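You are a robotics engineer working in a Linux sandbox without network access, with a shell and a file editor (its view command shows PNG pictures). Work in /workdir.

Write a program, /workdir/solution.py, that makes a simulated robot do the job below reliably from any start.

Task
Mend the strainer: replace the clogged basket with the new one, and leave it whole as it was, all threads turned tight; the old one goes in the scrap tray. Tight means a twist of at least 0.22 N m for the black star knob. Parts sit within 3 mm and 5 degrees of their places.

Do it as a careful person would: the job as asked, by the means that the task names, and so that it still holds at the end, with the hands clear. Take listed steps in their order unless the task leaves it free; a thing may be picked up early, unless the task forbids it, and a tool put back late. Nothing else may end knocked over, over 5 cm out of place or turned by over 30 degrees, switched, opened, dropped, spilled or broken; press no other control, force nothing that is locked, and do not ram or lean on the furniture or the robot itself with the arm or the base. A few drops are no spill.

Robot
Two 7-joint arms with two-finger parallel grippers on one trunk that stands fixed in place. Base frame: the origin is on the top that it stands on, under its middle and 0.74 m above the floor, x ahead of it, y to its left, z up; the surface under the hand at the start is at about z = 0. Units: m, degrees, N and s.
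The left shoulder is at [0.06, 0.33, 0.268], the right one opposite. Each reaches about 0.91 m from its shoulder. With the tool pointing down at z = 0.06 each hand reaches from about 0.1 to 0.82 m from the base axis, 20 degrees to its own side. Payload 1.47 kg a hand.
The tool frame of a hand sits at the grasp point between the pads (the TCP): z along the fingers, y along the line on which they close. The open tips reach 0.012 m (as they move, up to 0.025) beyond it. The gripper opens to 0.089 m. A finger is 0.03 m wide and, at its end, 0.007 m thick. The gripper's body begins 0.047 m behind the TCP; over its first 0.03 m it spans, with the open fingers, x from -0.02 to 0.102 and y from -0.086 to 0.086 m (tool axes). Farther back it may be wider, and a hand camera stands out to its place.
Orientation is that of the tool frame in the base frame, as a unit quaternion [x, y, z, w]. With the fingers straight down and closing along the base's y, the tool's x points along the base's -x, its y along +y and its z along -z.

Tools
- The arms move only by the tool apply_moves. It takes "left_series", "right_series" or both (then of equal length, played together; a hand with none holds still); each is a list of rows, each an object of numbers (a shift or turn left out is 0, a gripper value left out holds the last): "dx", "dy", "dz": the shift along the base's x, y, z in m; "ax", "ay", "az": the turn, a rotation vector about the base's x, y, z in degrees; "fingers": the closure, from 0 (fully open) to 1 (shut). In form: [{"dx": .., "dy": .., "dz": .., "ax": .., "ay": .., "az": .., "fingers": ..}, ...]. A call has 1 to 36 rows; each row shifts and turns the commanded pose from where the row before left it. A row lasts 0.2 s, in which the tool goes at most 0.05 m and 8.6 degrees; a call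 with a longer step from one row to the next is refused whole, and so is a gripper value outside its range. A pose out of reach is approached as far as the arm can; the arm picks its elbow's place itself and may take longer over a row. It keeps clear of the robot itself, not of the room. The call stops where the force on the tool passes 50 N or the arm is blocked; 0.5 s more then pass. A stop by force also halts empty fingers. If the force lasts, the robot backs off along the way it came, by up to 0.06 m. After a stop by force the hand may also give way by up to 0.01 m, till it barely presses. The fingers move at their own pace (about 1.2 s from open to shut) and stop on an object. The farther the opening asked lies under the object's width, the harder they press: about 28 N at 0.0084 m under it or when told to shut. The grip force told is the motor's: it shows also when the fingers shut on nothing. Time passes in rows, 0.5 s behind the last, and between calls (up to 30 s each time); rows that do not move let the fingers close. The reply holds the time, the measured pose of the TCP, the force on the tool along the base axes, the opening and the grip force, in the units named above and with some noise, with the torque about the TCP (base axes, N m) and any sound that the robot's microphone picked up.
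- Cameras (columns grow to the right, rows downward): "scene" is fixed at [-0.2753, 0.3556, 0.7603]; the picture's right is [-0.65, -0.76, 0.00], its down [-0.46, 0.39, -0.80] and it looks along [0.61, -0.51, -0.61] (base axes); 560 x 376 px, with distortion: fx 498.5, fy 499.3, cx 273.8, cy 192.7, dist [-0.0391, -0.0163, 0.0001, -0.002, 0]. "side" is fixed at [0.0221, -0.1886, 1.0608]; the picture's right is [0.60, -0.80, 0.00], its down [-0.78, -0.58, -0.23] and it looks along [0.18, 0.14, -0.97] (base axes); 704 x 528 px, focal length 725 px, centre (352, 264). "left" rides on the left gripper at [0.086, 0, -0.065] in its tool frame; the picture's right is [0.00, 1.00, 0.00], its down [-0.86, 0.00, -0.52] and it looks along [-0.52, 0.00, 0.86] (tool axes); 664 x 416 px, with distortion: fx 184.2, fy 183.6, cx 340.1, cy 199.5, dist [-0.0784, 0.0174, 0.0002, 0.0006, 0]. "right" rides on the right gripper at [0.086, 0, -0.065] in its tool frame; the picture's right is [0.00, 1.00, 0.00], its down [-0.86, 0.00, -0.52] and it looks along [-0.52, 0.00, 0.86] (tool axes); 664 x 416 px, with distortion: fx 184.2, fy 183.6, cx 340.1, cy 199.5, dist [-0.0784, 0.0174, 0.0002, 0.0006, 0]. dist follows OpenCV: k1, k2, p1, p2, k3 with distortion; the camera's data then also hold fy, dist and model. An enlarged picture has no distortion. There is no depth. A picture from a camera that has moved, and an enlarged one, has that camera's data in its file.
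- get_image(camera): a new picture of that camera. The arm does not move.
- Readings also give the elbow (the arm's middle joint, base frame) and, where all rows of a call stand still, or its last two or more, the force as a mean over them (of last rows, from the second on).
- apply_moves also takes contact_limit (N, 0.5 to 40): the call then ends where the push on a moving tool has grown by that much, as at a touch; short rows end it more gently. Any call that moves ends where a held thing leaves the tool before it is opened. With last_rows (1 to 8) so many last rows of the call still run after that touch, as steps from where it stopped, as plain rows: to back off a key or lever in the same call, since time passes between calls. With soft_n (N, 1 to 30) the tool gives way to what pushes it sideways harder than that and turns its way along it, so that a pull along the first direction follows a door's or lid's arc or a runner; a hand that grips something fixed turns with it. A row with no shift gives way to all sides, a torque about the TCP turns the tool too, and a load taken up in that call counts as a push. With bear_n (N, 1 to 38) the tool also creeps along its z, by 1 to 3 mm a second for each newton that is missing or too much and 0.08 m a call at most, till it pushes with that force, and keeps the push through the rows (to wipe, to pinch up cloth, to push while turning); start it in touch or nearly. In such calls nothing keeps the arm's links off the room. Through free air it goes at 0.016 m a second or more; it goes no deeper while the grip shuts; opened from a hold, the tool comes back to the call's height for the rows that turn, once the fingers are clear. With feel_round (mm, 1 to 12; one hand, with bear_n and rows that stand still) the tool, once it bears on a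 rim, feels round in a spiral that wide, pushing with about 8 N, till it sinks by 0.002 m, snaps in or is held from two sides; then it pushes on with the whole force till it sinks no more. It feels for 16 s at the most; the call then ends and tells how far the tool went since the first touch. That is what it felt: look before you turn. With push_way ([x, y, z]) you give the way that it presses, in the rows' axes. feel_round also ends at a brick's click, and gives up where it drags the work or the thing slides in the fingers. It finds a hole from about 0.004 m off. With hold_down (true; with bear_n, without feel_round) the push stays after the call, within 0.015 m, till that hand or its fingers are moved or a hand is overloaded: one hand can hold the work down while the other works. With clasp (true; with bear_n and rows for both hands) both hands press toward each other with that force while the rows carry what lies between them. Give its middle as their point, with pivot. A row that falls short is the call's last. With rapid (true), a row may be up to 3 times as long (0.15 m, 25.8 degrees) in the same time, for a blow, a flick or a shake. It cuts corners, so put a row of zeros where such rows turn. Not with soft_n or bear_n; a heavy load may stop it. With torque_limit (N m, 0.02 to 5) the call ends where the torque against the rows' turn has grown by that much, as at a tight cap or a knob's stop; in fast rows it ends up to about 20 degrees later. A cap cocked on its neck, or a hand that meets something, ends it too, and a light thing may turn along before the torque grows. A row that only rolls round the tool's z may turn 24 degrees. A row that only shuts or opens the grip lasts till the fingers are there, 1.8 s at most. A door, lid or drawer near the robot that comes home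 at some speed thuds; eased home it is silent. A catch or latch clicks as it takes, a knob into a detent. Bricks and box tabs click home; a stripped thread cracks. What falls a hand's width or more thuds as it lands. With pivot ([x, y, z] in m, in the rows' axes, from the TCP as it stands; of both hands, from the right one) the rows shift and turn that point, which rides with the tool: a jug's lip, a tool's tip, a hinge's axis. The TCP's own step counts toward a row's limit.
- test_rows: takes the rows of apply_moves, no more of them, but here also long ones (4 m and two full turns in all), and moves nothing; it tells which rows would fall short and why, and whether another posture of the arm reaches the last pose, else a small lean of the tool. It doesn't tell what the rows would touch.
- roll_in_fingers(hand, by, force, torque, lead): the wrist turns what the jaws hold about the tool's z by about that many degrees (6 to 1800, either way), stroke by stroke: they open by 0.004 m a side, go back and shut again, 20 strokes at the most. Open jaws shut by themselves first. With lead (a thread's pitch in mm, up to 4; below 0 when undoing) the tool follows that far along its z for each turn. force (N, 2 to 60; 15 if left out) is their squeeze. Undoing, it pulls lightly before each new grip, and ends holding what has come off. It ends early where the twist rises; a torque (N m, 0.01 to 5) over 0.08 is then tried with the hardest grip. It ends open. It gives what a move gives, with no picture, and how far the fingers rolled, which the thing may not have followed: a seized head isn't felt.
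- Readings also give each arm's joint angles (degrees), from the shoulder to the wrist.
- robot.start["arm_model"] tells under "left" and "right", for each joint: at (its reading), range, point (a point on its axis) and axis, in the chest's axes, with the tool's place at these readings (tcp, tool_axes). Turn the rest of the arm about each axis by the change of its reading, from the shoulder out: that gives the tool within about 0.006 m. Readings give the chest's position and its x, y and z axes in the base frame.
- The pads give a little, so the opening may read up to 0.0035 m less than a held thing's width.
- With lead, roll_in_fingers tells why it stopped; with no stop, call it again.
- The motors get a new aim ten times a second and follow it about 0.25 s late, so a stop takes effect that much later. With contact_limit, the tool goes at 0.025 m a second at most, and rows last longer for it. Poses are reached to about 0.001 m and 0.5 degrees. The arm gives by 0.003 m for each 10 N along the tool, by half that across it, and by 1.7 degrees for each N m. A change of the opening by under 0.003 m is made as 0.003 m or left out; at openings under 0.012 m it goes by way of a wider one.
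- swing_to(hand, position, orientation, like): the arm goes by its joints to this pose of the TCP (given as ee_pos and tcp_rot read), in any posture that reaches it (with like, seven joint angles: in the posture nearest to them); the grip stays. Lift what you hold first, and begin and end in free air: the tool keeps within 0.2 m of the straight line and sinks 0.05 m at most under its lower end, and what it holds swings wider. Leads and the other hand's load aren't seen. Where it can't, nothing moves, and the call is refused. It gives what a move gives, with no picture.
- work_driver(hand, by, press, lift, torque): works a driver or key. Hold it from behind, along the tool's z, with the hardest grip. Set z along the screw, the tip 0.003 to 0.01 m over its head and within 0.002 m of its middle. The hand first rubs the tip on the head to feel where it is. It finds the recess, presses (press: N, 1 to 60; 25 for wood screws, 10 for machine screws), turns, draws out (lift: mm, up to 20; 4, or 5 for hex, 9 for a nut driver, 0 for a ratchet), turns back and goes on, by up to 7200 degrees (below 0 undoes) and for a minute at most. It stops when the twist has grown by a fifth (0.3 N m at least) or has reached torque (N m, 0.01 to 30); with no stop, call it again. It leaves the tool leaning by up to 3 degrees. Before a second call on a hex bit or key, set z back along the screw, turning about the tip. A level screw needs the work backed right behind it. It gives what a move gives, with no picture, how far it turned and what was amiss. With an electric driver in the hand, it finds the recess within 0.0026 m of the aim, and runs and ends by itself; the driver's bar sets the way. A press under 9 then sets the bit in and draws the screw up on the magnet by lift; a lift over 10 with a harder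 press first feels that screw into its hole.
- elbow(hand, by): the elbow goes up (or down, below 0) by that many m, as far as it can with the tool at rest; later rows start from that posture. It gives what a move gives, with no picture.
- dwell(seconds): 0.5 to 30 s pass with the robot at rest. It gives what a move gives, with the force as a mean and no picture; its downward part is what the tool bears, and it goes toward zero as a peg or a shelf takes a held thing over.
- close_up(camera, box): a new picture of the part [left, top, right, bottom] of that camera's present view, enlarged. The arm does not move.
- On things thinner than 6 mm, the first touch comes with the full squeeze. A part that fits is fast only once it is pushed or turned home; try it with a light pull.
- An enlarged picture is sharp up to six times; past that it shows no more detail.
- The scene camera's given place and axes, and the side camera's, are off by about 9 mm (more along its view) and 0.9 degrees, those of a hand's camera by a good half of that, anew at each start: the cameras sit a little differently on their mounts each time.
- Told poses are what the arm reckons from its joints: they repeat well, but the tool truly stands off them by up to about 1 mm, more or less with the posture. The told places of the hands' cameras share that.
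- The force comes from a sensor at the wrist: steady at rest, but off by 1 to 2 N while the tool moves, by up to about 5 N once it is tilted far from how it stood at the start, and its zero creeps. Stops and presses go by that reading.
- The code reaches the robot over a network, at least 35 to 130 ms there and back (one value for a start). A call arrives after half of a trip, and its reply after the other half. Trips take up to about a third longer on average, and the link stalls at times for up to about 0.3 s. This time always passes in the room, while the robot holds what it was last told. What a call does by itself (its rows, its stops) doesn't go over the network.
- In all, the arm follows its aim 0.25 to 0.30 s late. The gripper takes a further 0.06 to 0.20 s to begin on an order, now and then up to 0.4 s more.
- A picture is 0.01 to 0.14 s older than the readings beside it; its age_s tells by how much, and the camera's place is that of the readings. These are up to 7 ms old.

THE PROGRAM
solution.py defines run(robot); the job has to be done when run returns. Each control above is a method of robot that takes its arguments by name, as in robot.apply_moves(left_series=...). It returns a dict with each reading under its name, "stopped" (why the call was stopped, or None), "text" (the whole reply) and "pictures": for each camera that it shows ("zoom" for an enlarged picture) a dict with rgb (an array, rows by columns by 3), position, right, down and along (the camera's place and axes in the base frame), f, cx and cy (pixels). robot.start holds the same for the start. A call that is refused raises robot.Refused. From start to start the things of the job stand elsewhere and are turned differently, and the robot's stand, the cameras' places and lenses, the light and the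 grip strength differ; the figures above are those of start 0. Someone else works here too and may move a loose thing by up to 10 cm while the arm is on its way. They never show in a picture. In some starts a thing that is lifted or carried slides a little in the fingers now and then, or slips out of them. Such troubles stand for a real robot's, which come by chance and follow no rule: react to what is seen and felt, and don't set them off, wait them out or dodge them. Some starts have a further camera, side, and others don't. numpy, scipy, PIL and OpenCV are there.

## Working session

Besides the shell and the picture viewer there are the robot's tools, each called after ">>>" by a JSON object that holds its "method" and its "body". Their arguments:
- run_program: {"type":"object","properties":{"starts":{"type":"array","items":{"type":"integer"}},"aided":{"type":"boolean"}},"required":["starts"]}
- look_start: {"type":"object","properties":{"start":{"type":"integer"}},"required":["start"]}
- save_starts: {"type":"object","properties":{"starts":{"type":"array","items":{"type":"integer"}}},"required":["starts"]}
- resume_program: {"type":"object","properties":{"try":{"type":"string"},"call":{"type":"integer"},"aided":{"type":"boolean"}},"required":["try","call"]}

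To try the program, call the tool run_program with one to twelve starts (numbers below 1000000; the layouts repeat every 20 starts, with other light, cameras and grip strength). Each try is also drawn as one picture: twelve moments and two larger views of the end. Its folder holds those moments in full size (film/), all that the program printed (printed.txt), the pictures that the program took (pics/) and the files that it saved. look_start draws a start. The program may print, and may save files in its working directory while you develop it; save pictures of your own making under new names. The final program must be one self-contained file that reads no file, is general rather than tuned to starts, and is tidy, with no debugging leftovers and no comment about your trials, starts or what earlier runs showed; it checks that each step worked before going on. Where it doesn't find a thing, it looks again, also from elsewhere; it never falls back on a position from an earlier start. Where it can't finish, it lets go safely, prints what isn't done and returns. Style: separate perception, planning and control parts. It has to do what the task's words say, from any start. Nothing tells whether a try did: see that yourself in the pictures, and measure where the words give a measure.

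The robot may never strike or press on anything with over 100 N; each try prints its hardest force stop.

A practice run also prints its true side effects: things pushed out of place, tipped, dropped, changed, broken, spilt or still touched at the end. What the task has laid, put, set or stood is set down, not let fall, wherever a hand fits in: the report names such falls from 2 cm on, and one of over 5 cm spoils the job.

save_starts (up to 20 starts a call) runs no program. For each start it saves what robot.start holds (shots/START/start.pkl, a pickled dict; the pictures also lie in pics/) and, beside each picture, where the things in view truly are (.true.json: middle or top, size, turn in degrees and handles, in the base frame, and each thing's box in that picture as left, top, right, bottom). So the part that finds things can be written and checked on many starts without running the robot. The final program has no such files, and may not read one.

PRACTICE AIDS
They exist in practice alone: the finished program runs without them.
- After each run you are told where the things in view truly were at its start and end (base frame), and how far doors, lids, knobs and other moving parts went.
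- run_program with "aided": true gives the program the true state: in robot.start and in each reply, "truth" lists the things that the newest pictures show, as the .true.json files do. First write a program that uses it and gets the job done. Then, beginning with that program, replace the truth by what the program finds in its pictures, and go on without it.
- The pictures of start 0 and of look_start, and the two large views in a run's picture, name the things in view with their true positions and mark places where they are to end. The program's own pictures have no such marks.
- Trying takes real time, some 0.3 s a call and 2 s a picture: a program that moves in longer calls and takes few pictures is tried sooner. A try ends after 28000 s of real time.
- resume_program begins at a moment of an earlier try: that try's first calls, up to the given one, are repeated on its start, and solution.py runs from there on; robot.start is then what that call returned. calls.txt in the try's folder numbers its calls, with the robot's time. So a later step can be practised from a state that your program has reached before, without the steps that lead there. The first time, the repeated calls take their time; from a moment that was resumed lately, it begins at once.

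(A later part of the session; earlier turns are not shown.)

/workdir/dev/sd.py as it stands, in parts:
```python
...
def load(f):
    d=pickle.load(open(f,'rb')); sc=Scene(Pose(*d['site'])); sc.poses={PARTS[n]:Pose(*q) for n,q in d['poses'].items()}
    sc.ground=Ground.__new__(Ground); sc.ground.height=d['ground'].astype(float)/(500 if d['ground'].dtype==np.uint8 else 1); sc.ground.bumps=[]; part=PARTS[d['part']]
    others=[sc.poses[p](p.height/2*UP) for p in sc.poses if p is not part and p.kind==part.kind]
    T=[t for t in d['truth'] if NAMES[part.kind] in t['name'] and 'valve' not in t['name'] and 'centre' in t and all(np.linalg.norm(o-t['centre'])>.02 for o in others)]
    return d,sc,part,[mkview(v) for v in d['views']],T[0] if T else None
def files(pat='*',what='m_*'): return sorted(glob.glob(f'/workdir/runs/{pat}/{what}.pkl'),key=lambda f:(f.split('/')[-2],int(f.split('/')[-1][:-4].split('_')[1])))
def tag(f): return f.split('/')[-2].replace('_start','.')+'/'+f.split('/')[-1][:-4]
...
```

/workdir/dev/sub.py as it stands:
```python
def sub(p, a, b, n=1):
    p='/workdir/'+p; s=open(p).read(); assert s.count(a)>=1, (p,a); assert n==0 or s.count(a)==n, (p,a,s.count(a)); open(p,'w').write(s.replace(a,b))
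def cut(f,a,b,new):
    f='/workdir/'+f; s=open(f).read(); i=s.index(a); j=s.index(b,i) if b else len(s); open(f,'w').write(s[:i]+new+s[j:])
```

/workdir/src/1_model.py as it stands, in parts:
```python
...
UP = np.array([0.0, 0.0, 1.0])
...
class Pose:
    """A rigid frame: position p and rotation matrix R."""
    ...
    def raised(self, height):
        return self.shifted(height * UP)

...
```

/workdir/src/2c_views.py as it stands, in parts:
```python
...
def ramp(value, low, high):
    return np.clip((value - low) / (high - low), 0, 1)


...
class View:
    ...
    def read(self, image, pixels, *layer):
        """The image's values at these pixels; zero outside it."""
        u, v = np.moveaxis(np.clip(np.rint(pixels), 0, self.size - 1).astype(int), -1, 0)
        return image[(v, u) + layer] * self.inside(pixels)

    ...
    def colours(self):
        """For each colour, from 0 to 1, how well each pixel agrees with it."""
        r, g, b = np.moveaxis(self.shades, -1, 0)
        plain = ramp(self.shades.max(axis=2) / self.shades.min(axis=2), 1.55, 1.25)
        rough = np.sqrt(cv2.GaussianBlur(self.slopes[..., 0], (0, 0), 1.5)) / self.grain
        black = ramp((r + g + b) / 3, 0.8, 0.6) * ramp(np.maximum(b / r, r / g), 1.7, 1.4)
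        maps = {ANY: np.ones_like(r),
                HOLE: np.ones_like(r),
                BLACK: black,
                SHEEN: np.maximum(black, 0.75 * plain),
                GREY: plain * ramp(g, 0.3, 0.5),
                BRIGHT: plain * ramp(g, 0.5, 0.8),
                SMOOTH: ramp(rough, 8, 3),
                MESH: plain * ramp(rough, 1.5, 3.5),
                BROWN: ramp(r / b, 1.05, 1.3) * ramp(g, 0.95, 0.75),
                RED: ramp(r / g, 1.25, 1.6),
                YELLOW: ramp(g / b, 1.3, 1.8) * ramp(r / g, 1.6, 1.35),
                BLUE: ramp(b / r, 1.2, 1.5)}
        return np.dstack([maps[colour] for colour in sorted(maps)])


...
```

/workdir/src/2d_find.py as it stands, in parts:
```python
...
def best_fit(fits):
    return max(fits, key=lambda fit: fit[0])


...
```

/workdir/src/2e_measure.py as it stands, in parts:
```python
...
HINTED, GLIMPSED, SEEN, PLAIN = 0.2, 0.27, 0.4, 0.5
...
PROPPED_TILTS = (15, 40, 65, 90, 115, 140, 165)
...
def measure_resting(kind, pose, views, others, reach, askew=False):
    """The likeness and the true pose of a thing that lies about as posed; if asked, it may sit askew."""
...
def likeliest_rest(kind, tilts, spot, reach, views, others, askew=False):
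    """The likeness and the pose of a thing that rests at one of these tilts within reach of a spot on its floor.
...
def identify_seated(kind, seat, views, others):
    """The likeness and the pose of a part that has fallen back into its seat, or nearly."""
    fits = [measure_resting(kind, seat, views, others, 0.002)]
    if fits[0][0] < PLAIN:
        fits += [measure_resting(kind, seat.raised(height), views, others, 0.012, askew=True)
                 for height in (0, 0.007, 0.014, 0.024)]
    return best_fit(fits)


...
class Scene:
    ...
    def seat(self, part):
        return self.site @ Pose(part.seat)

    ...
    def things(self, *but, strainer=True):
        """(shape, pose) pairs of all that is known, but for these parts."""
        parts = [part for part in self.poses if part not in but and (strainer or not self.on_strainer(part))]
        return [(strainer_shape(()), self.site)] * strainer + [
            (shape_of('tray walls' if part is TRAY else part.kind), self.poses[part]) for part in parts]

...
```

```bash
cd /workdir && python3 - <<'EOF'
exec(open('/workdir/dev/sub.py').read())
sub('src/2c_views.py',"BROWN: ramp(r / b, 1.05, 1.3) * ramp(g, 0.95, 0.75),","BROWN: ramp(r / b, 1.05, 1.3) * ramp(g, 0.95, 0.75) * ramp(r / g, 1.9, 1.6),")
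sub('src/2e_measure.py','''    """The likeness and the pose of a part that has fallen back into its seat, or nearly."""
    fits = [measure_resting(kind, seat, views, others, 0.002)]
    if fits[0][0] < PLAIN:
        fits += [measure_resting(kind, seat.raised(height), views, others, 0.012, askew=True)
                 for height in (0, 0.007, 0.014, 0.024)]
    return best_fit(fits)
''','''    """The likeness and the pose of a part that has fallen back into its seat, or has lodged on it."""
    fits = [measure_resting(kind, seat, views, others, 0.002)]
    if fits[0][0] < PLAIN:
        fits += [measure_resting(kind, seat.raised(height), views, others, 0.012, askew=True)
                 for height in (0, 0.007, 0.014, 0.024)]
    if best_fit(fits)[0] < SEEN and kind != 'bar':
        fits += [likeliest_rest(kind, PROPPED_TILTS, seat.p + height * UP, 0.03, views, others, askew=True)
                 for height in (0.002, 0.012)]
    return best_fit(fits)
''')
EOF
cat > dev/t4.py <<'EOF'
exec(open('/workdir/dev/sd.py').read())
for f in files('0[23]*','m_*_seat'):
    try: d,sc,part,V,T=load(f)
    except Exception: continue
    t=time.process_time()
    s,pose=identify_seated(part.kind,Pose(*d['pose']),V,sc.things(part))
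    e=np.linalg.norm(pose(part.height/2*UP)-T['centre'])*1000 if T else -1
    print(tag(f),part.kind,f'{s:.2f} tilt {pose.tilt:.0f} err {e:.0f}',T and T['tilt'],f'{time.process_time()-t:.0f}s',flush=True)
EOF
OMP_NUM_THREADS=1 timeout 570 python3 dev/t4.py | tail -50
```

```text
023.502/m_821_seat new basket 0.26 tilt 1 err 165 90 5s
023.502/m_904_seat new basket 0.26 tilt 5 err 166 90 5s
023.505/m_322_seat knob 0.17 tilt 3 err 335 90 15s
023.506/m_959_seat new basket 0.55 tilt 0 err 118 0 0s
023.506/m_983_seat new basket 0.55 tilt 0 err 118 0 0s
023.510/m_449_seat new basket 0.53 tilt 0 err 233 91 0s
023.510/m_467_seat new basket 0.52 tilt 0 err 233 91 0s
023.510/m_549_seat knob 0.17 tilt 13 err 423 90 15s
023.510/m_646_seat plug 0.23 tilt 16 err 1112 74 11s
023.510/m_775_seat plug 0.23 tilt 43 err -1 None 11s
023.510/m_804_seat plug 0.24 tilt 18 err -1 None 12s
023.510/m_832_seat plug 0.23 tilt 41 err -1 None 13s
023.510/m_890_seat plug 0.24 tilt 42 err -1 None 12s
023.510/m_919_seat plug 0.24 tilt 41 err -1 None 12s
023.510/m_1043_seat plug 0.23 tilt 19 err -1 None 12s
023.510/m_1072_seat plug 0.23 tilt 19 err -1 None 12s
023.510/m_1101_seat plug 0.23 tilt 41 err -1 None 13s
023.510/m_1157_seat plug 0.24 tilt 42 err -1 None 12s
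023.510/m_1187_seat plug 0.23 tilt 20 err -1 None 13s
023.513/m_1002_seat knob 0.16 tilt 15 err 263 180 16s
023.514/m_353_seat knob 0.21 tilt 4 err 209 55 16s
023.514/m_460_seat bell 0.12 tilt 15 err 850 90 11s
023.514/m_976_seat new basket 0.44 tilt 3 err 287 90 1s
023.518/m_200_seat bar 0.82 tilt 0 err 1 0 0s
024.500/m_298_seat new basket 0.53 tilt 0 err 178 90 0s
024.500/m_326_seat new basket 0.48 tilt 2 err 180 90 1s
024.500/m_846_seat new basket 0.29 tilt 5 err 180 69 5s
024.500/m_1208_seat new basket 0.24 tilt 3 err 167 69 5s
024.506/m_327_seat new basket 0.55 tilt 0 err 355 90 0s
024.506/m_352_seat new basket 0.46 tilt 2 err 357 90 1s
024.506/m_675_seat new basket 0.46 tilt 3 err 260 180 1s
024.506/m_703_seat new basket 0.45 tilt 3 err 260 180 1s
024.506/m_732_seat new basket 0.55 tilt 0 err 259 180 0s
024.513/m_520_seat new basket 0.54 tilt 0 err 552 90 0s
024.513/m_546_seat new basket 0.54 tilt 0 err 552 90 0s
024.523/m_644_seat new basket 0.53 tilt 0 err 1098 0 0s
024.531/m_298_seat new basket 0.53 tilt 0 err 457 90 0s
024.531/m_320_seat new basket 0.45 tilt 2 err 457 90 1s
024.537/m_285_seat new basket 0.53 tilt 0 err 179 90 0s
024.537/m_307_seat new basket 0.54 tilt 0 err 179 90 0s
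024.537/m_543_seat new basket 0.24 tilt 2 err 126 90 5s
025.500/m_339_seat new basket 0.51 tilt 0 err 1 0 0s
025.521/m_427_seat new basket 0.51 tilt 0 err 2 0 0s
025.524/m_284_seat old basket 0.53 tilt 0 err 1 0 0s
026.555/m_278_seat old basket 0.53 tilt 0 err 1 0 0s
028.563/m_231_seat bell 0.85 tilt 0 err 1 0 0s
028.575/m_231_seat bell 0.84 tilt 0 err 1 0 0s
029.591/m_410_seat bar 0.00 tilt 2 err 348 0 3s
030.623/m_400_seat new basket 0.31 tilt 39 err 252 0 9s
032.659/m_282_seat old basket 0.51 tilt 138 err 1 52 9s
```

```bash
cd /workdir && wc -l src/* && cat build.sh && ls dev keep
```

```text
   183 src/1_model.py
   139 src/2a_shapes.py
    79 src/2b_models.py
   218 src/2c_views.py
   225 src/2d_find.py
   198 src/2e_measure.py
   503 src/3_planning.py
   161 src/4_control.py
   499 src/5_job.py
  2205 total
#!/bin/sh
# build.sh [dev] [extra files]
cd /workdir; cat src/*.py > solution.py
if [ "$1" = dev ]; then shift; cat dev/hooks.py "$@" >> solution.py; fi
python3 -m py_compile solution.py && wc -l solution.py
dev:
dims.json
dims.py
dropper.py
dropper2.py
e1.py
e2.py
e3.py
e4.py
e5.py
e6.py
e7.py
e8.py
e9.py
eng.py
ev.sh
hooks.py
k1.py
kin.py
lg.sh
m.py
margins.py
mounts.pkl
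off.py
off2.py
probe.py
rec.py
sd.py
sub.py
surv.py
t1.py
t2.py
t3.py
t4.py
t5.py
t6.py
t7.py
t7r.py
t8.py
tq.py
vis.py
xlib.py

keep:
final_027.py
src_027
src_030
```

```bash
cd /workdir && cat src/5_job.py
```

```text
# ----------------------------------------------------------------------------------------------
# Control: the steps of the work, each with its checks
# ----------------------------------------------------------------------------------------------

STRAINER_SPOTTED, PART_SPOTTED, CALIBRATED = 0.17, 0.38, 0.45
SEEN_IN_HAND, SEEN_BETWEEN_FINGERS = 0.27, 0.2
WORK_CENTRE = np.array([0.35, 0.0, 0.0])
ATTEMPTS = 14
DEEPEST_SEAT = 0.03
INSPECTION_TWISTS = ((-70, 70), (135, 0, -135))
SNUG_TORQUE, TIGHT_TORQUE = 0.1, 0.22
THREAD_TURN = (THREAD_START - KNOBS[0].seat[2]) / THREAD_PITCH * 360


class Worker:
    def __init__(self, robot):
        self.arms = {side: Arm(robot, side) for side in SHOULDERS}
        self.views = [arm.first_view for arm in self.arms.values()]
        self.arm, self.main, self.scene = self.arms['right'], None, None
        self.missing, self.strokes, self.false_alarms = [], {}, Counter()

    # Getting about

    def planner(self):
        return Planner(self.scene.ground, self.scene.things(self.arm.load), self.arm.side)

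    def fly(self, choices, gap=None, then=()):
        """Goes to a clear height over the first choice that the arm can reach, and gives it."""
        arm, planner = self.arm, self.planner()
        start = arm.tool
        points = loaded_points(arm.load, arm.held) if arm.load else np.vstack(
            [hand_points(round(width, 3)) for width in (arm.gap, gap or arm.gap)])
        for tool in handiest(start, choices)[:16]:
            for lift, flight in planner.routes(start, tool, points):
                if arm.reaches([*lift, *flight, tool, *then]):
                    try:
                        arm.follow([lift, flight], gap)
                    except Halted:
                        self.scene.ground.bumps.append(tool)
                        raise
                    return tool
        return None

    def approach(self, choices, gap=None, then=()):
        """Like fly, but a contorted arm is first straightened if it has some way to go."""
        if choices and self.arm.contorted and effort(self.arm.tool, handiest(self.arm.tool, choices)[0]) > 0.06:
            with suppress(NoWay):
                self.go_home()
        return self.fly(choices, gap, then)

    def go_home(self):
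        """Straightens the arm. A shoulder that is wound up too far for that is first wound back."""
        arm = self.arm
        try:
            if self.fly(swing_starts(arm.side, arm.tool)):
                arm.swing_home()
        except NoWay:
            if self.fly([(0, unwinding_pose(arm.side))]):
                arm.unwind()
            arm.swing_home()

    def engage(self, side):
        """Lets this arm take over from the other."""
        if self.arm.side != side:
            self.go_home()
            self.arm.swing_to_rest()
            self.arm = self.arms[side]
            self.arm.swing_home()
        if not self.arm.calibrated:
            self.calibrate()

    def back_off(self):
        """Eases an empty hand and rises a little, or failing that draws towards the arm's own side."""
        arm = self.arm
        if not arm.load:
            with suppress(Setback):
                arm.set_gap(arm.gap + 0.02)
        for way in (UP, unit(home_pose(arm.side).p - arm.tool.p))[int(arm.tool.p[2] > LOOKOUT_HEIGHT - 0.01):]:
            with suppress(Setback):
                arm.follow([[arm.tool.shifted(0.05 * way)]])
                return

    def keep_trying(self, step, *arguments):
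        """Repeats a step till it tells that it is done, searching for whatever gets lost."""
        last = None
        for _ in range(ATTEMPTS):
            try:
                while self.missing:
                    self.search(self.missing[-1])
                    self.missing.pop()
                if step(*arguments):
                    return
            except Setback as setback:
                last = setback
                if isinstance(setback, Lost):
                    self.note_loss(setback.part)
                self.back_off()
        raise Trouble(last or 'it was tried too often')

    def note_loss(self, part):
        if part is self.arm.load:
            self.scene.poses[part] = upright(self.arm.tool.p * (1 - UP))
            self.arm.release(0.02)
        if part not in self.missing:
            self.missing.append(part)

    # Looking

    def survey(self):
        for arm in sorted(self.arms.values(), key=lambda arm: abs(arm.tool.p[1])):
            arm.swing_home()
        self.scene = Scene(self.spot_strainer())
        self.map_table()
        self.main = choose_main_side(self.scene)
        self.arm = self.arms[self.main]
        next(arm for arm in self.arms.values() if arm is not self.arm).swing_to_rest()
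        self.scene.set_site(self.calibrate())
        self.map_table()
        for part in (TRAY, NEW_BASKET):
            if part not in self.scene.poses:
                self.search(part)
        return True

    def spot_strainer(self):
        for angle, share in ((0, 1), (110, 0.85), (-220, 0.5)):
            for arm in self.arms.values():
                if angle:
                    arm.play(roll_rows(angle))
                self.views.append(arm.view())
            found = candidates('strainer', self.views, WORK_CENTRE, 0.6)
            if found and found[0][0] > share * STRAINER_SPOTTED:
                return found[0][1]
        raise Trouble('the strainer is nowhere to be seen')

    def map_table(self):
        scene = self.scene
        for arm in self.arms.values():
            arm.lens.table_colour = table_colour([view for view in self.views if view.lens is arm.lens], scene.site)
        for part in (TRAY, NEW_BASKET):
            found = candidates(part.kind, self.views, scene.site.p, 0.6, scene.things(part))
            if found and found[0][0] > PART_SPOTTED:
                scene.poses[part] = found[0][1]
        scene.ground = Ground(self.views, scene.site, scene.things())

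    def calibrate(self):
        """Looks at the strainer from three sides; gives its pose as this arm's camera has it."""
        arm, site, parts = self.arm, self.scene.site, self.scene.showing()
        for twists in ((-110, 0, 110), (130, 20, -90)):
            views = []
            for twist in twists:
                if self.approach(self.planner().lookouts(site.p, twist)):
                    self.views.append(arm.view())
                    views.append(arm.zoom(site(strainer_shape(parts).edges[:, :3]), 0.025))
            if len(views) > 1:
                score, site = calibrate(views, site, parts)
                if score > CALIBRATED:
                    arm.calibrated = True
                    return site
        raise Trouble('the strainer could not be measured')

    def zoom_on(self, part, pose, margin):
        return self.arm.zoom(pose(shape_of(part.kind).edges[:, :3]), margin)

    def in_the_way(self, part):
        """What may hide the part from the camera."""
        arm = self.arm
        load = [(shape_of(arm.load.kind), arm.tool @ arm.held)] if arm.load not in (None, part) else []
        return self.scene.things(part, arm.load) + load

    def look(self, part, reach=0.012, least=SEEN):
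        """Measures the part where it is thought to be, unless something hides it from here.

        A part that has proved hard to make out gets more credit.
        """
        pose, others = self.scene.poses[part], self.in_the_way(part)
        view = self.zoom_on(part, pose, reach + 0.005)
        if hidden(part.kind, pose, view, others):
            return
        score, pose = measure_resting(part.kind, pose, [view], others, reach)
        if score < least - 0.15 * self.false_alarms[part]:
            raise Lost(part)
        if score > SEEN:
            self.scene.poses[part] = pose

    def look_at_load(self):
        """Measures how the load sits in the fingers, and tells whether that could be seen."""
        arm, part = self.arm, self.arm.load
        score, held = measure_held(part.kind, arm.held, self.zoom_on(part, arm.tool @ arm.held, 0.012),
                                   self.in_the_way(part))
        if score > SEEN_IN_HAND:
            arm.held = held
        return score > SEEN_IN_HAND

    def look_out_over(self, point, twist):
        """Brings the camera over a point, and tells whether it got there."""
        try:
            return self.approach(self.planner().lookouts(point, twist)) is not None
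        except Halted:
            self.back_off()
            return False

    def close_looks(self, spot, margin, twists):
        """Enlarged views of a spot from several sides."""
        return [self.arm.zoom(spot[None], margin) for twist in twists if self.look_out_over(spot, twist)]

    def right_way_round(self, basket, pose):
        """A basket looks much the same either way round, so the camera looks into its ends."""
        ways = [pose, pose @ Pose(basket.height * UP, turn([0, 180, 0]))]
        hollows = []
        for way in ways:
            mouth = way @ Pose(basket.height * UP)
            point, azimuth = mouth.p + 0.09 * way.axis * (1 - UP), self.planner().azimuth(mouth.p)
            twist = heading(way.axis) - azimuth if lying(way) else 0
            seen = way.tilt < 120 and self.look_out_over(point, twist)
            hollows.append(seen and hollowness(mouth, self.arm.zoom(mouth.p[None], 0.04), self.in_the_way(basket)))
        return ways[np.argmax(hollows)]

    def search(self, part):
        """Takes the first clear sighting of a part, or else the best faint one."""
        scene = self.scene
        last = scene.poses.get(part)
        score, pose = GLIMPSED, None
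        for sighting in self.sightings(part, (last or scene.site).p * (1 - UP)):
            score, pose = best_fit([(score, pose), sighting])
            if score > SEEN:
                break
        if pose is None:
            raise Trouble(f'the {part.name} is nowhere to be seen')
        scene.poses[part] = pose = self.right_way_round(part, pose) if part is NEW_BASKET else pose
        if score <= SEEN or last and np.linalg.norm(pose.p - last.p) < 0.005:
            self.false_alarms[part] += 1
        scene.ground.clear(scene.things(self.arm.load))

    def sightings(self, part, centre):
        """Looks at one place after another where the part may be, the likeliest first: (likeness, pose)."""
        scene, shape, others, inspected = self.scene, shape_of(part.kind), self.in_the_way(part), []
        if part.seat and level_distance(centre, scene.seat(part).p) < 0.05:
            views = self.close_looks(scene.seat(part)(shape.middle), shape.reach + 0.02, INSPECTION_TWISTS[0])
            if views:
                yield identify_seated(part.kind, scene.seat(part), views, others)
        for number, (point, twist) in enumerate(search_lookouts(centre)):
            leads = scene.hiding_places() if number == 3 and part.seat else []
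            if self.look_out_over(point, twist):
                view = self.arm.view()
                spots = newcomers(view, scene.ground, others + robot_body(self.arm.side), point, 0.55)[:2] + [
                    pose.p for score, pose in candidates(part.kind, [view], point, 0.45, others)[:2]
                    if score > PART_SPOTTED and number]
                leads += [(spot, 0.02 + shape.reach / 2) for spot in spots]
            for spot, reach in leads:
                before = sum(level_distance(spot, other) < 0.025 for other in inspected)
                if before < len(INSPECTION_TWISTS):
                    inspected.append(spot)
                    middle = spot + shape.reach / 2 * UP
                    views = self.close_looks(middle, shape.reach + reach, INSPECTION_TWISTS[before])
                    if views:
                        yield identify(part.kind, spot, reach, views, others)

    # Taking and setting down

    def fetch(self, part, goal):
        scene = self.scene
        sides = [self.main] if scene.on_strainer(part) else list(SHOULDERS)
        looked_from = None
        self.draw_clear(part)
        for _ in range(6):
            side, choices = choose_grips(scene, part, goal, sides, self.arm.side)
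            self.engage(side)
            tool = self.approach(choices, open_gap(part, scene.poses[part]))
            if tool is None:
                sides.remove(side)
                if not sides:
                    raise Setback(f'the {part.name} is out of reach')
            elif looked_from and level_distance(tool.p, looked_from.p) < 0.015:
                self.take(part, tool, grip_width(part, scene.poses[part]))
                self.arm.load, self.arm.held = part, squared_in_hand(part, scene.poses[part], self.arm.tool)
                return
            else:
                self.look(part)
                looked_from = tool
        raise Setback(f'the {part.name} would not keep still')

    def draw_clear(self, part):
        """If a part is hemmed in, pinches it wherever the fingers fit and draws it a little way over the table."""
        for _, side, tool, width, shift in choose_drags(self.scene, part, self.arm.side)[:4]:
            self.engage(side)
            arm = self.arm
            if self.approach([(0, tool)], opening_for(width), [tool.shifted(shift)]):
                self.take(part, tool, width)
                arm.follow([[tool.raised(DRAG_LIFT)]])
                arm.feel_to(arm.tool.shifted(shift), 8)
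                arm.feel_to(arm.tool.raised(-DRAG_LIFT), 5)
                arm.release(opening_for(width))
                self.scene.poses[part] = self.scene.poses[part].shifted((arm.tool.p - tool.p) * (1 - UP))
                return

    def take(self, part, tool, width):
        """Goes down round the part, makes sure that it is still there, and shuts the fingers."""
        arm = self.arm
        arm.feel_to(tool, 8)
        self.look(part, 0.004, SEEN_BETWEEN_FINGERS)
        if arm.tool.p[2] > tool.p[2] + 0.005:
            self.scene.ground.bumps.append(tool)
            raise Setback(f'the hand met something on its way to the {part.name}')
        arm.set_gap(0)
        if abs(arm.gap - width) > 0.007:
            raise Lost(part)
        self.false_alarms[part] = 0
        self.scene.felt_home.discard(part)
        self.scene.holds[part].append(arm.tool)

    def set_down(self, goal):
        """Lowers the load on to the goal, still gripped; tells whether this grip allowed that."""
        arm, part = self.arm, self.arm.load
        if not self.approach(goal.direct_placings(arm.side, arm.held)):
            return False
        if isinstance(goal, TrayGoal):
            self.look(TRAY)
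        if not self.look_at_load() and not isinstance(goal, TableGoal):
            return False
        tool = self.approach(goal.direct_placings(arm.side, arm.held))
        if tool is None:
            return False
        wanted = tool @ arm.held
        if not arm.feel_to(tool.raised(-0.004), 5) and arm.tool.p[2] < tool.p[2] - 0.0025:
            arm.feel_to(tool.raised(-0.025), 4)
        excess = self.height_over(wanted, goal.slack)
        if isinstance(goal, SeatGoal) and goal.slack < excess < DEEPEST_SEAT:
            arm.feel_round()
            excess = self.height_over(wanted, goal.slack)
        if excess > goal.slack:
            goal.note_miss(tool, wanted.p)
            raise Setback(f'the {part.name} would not go down into its place')
        self.scene.poses[part] = wanted if not standing(wanted) else upright(wanted.p, wanted.yaw)
        return True

    def height_over(self, place, slack):
        """How far the load is over its place. If that seems too far, it may have slid, and is looked at."""
        arm = self.arm
        if (arm.tool @ arm.held).p[2] > place.p[2] + slack:
            self.look_at_load()
        return (arm.tool @ arm.held).p[2] - place.p[2]

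    def let_go(self, part):
        """Opens the fingers, rises, and makes sure that the part stands where it was put."""
        self.scene.holds[part].append(self.arm.tool)
        self.arm.release(opening_for(self.arm.gap + 0.002))
        self.approach([(0, self.arm.tool)])
        if not standing(self.scene.poses[part]):
            raise Lost(part)
        self.look(part, 0.006)

    def advance(self, part, goal):
        """Does the next thing that brings the part to its goal; tells whether it is there."""
        if not self.arm.load:
            if goal.reached():
                return True
            if part in KNOBS and self.scene.on_strainer(part):
                self.unscrew(part)
            else:
                self.fetch(part, goal)
        if goal.wants_new_grip() or not self.set_down(goal):
            if not self.set_down(TableGoal(self.scene, part, goal.sides, goal.stopovers)):
                raise Setback(f'there is no free place for the {part.name}')
            goal.stopovers.append(self.scene.poses[part].p)
        elif isinstance(goal, SeatGoal):
            if isinstance(goal, StudGoal):
                self.run_down(part)
            self.scene.felt_home.add(part)
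        self.let_go(part)
        return False

    # Turning the knobs

    def take_knob(self, knob, to_tighten):
        """Grips a knob on its stud, at the start of a stroke."""
        scene = self.scene
        for looked in (False, True):
            pose = scene.poses[knob]
            if level_distance(pose.p, scene.seat(knob).p) < 0.004:
                pose = upright(scene.seat(knob).at_height(pose.p[2]).p, pose.yaw)
            planner = Planner(scene.ground, scene.things(strainer=False), self.main)
            for _, low, span in planner.strokes(knob, pose)[:8]:
                sweep = [grip_pose(knob, pose, yaw) for yaw in low + np.arange(0, span + 1, 60)]
                sweep = sweep[::-1] if to_tighten else sweep
                if self.approach([(0, sweep[0])], open_gap(knob, pose), sweep):
                    self.strokes[knob] = (low, span)
                    break
            else:
                raise Setback(f'the hand has no room to turn the {knob.name}')
            if not looked:
                self.look(knob, 0.006)
        self.take(knob, sweep[0], knob.grip_width)
        scene.poses[knob] = pose

    def unscrew(self, knob):
        """Turns the knob, stroke by stroke, till it comes off at a light pull."""
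        self.engage(self.main)
        arm = self.arm
        self.take_knob(knob, to_tighten=False)
        span, position = self.strokes[knob][1], grip_pose(knob, self.scene.poses[knob], 0).p
        for _ in range(int(1.6 * THREAD_TURN / span)):
            position = position + span / 360 * THREAD_PITCH * UP
            arm.play([*roll_rows(span, span / 360 * THREAD_PITCH), STILL, STILL])
            weight = arm.reading('wrist_force')[2]
            arm.play([{'dz': 0.003}, STILL, STILL, STILL])
            if weight - arm.reading('wrist_force')[2] < 3:
                if not arm.feel_to(arm.tool.raised(0.006), 6):
                    arm.load, arm.held = knob, grip_pose(knob, Pose(), 0).inverse()
                    return
            arm.play([{'dz': -0.003}])
            arm.regrip(-span, position)
        raise Setback(f'the {knob.name} would not come off')

    def run_down(self, knob):
        """Turns the gripped knob down its stud, stroke by stroke, till it is snug."""
        arm, (low, span) = self.arm, self.strokes[knob]
        seat, turned = self.scene.seat(knob), 0
        arm.load = None
        arm.play([{'dz': -0.001}])
        for _ in range(int(1.6 * THREAD_TURN / span)):
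            stroke = (arm.tool.yaw - low + 30) % 360 - 30
            snug = arm.play(roll_rows(-stroke, -stroke / 360 * THREAD_PITCH), torque_limit=SNUG_TORQUE)
            left = (arm.tool.yaw - low + 30) % 360 - 30
            turned += stroke - left
            if snug and turned > 0.8 * THREAD_TURN:
                self.scene.poses[knob] = upright(seat.p, arm.tool.yaw)
                return
            foot = seat.raised(max(THREAD_TURN - turned, 0) / 360 * THREAD_PITCH)
            arm.regrip(60 * ((span - left + 6) // 60), grip_pose(knob, foot, 0).p)
        raise Lost(knob)

    def tighten(self, knob):
        """Turns a snug knob on in small steps; tells whether the twist grew to the torque wanted."""
        arm = self.arm
        self.take_knob(knob, to_tighten=True)
        left, twists, tight = self.strokes[knob][1], [0.0] * 8, False
        while left > 0 and not tight:
            step = 4 if max(twists[-3:]) > SNUG_TORQUE else 8
            arm.play([*roll_rows(-step), STILL, STILL])
            left -= step
            twists.append(arm.reading('torque')[2])
            tight = np.mean(twists[-3:]) > 1.6 * TIGHT_TORQUE or np.mean(twists[-8:]) > 1.2 * TIGHT_TORQUE
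        self.scene.poses[knob] = upright(self.scene.seat(knob).p, arm.tool.yaw)
        self.let_go(knob)
        return tight and self.scene.seated(knob)

    # The steps of the job

    def take_off(self, part):
        self.keep_trying(self.advance, part, TableGoal(self.scene, part, [self.main]))

    def scrap(self, part):
        self.keep_trying(self.advance, part, TrayGoal(self.scene, part))

    def put_on(self, part):
        goal = (StudGoal(self.scene, part, self.main, sum(self.strokes[part])) if part in KNOBS
                else SeatGoal(self.scene, part, self.main))
        self.keep_trying(self.advance, part, goal)

    def make_tight(self, knob):
        self.keep_trying(self.tighten, knob)

    def withdraw(self):
        """Sets down whatever is still held, on a free place or else straight below, and takes the hand away."""
        arm = self.arm
        if arm.load:
            with suppress(Setback, Trouble):
                self.set_down(TableGoal(self.scene, arm.load, []))
            with suppress(Setback, Trouble):
                arm.feel_to(arm.tool.at_height(finger_tip(arm.gap)), 5)
            arm.load = None
        if self.main:
            with suppress(Setback, Trouble):
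                self.back_off()
                self.go_home()


# ----------------------------------------------------------------------------------------------
# The job
# ----------------------------------------------------------------------------------------------

def run(robot):
    worker = Worker(robot)
    steps_left = [('look over the table', partial(worker.keep_trying, worker.survey))]
    for words, step, parts in (('take the {} off', worker.take_off, (*KNOBS, BAR, BELL, PLUG)),
                               ('put the {} in the scrap tray', worker.scrap, (OLD_BASKET,)),
                               ('put the {} in its place', worker.put_on, (NEW_BASKET, PLUG, BELL, BAR, *KNOBS)),
                               ('tighten the {}', worker.make_tight, KNOBS)):
        steps_left += [(words.format(part.name), partial(step, part)) for part in parts]
    try:
        while steps_left:
            steps_left[0][1]()
            steps_left.pop(0)
        print('The strainer is mended, and the clogged basket is in the scrap tray.')
    except (Trouble, Setback, robot.Refused) as trouble:
        print(f'Stopped: {trouble}. Not done: {"; ".join(words for words, _ in steps_left)}.')
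    worker.withdraw()
```

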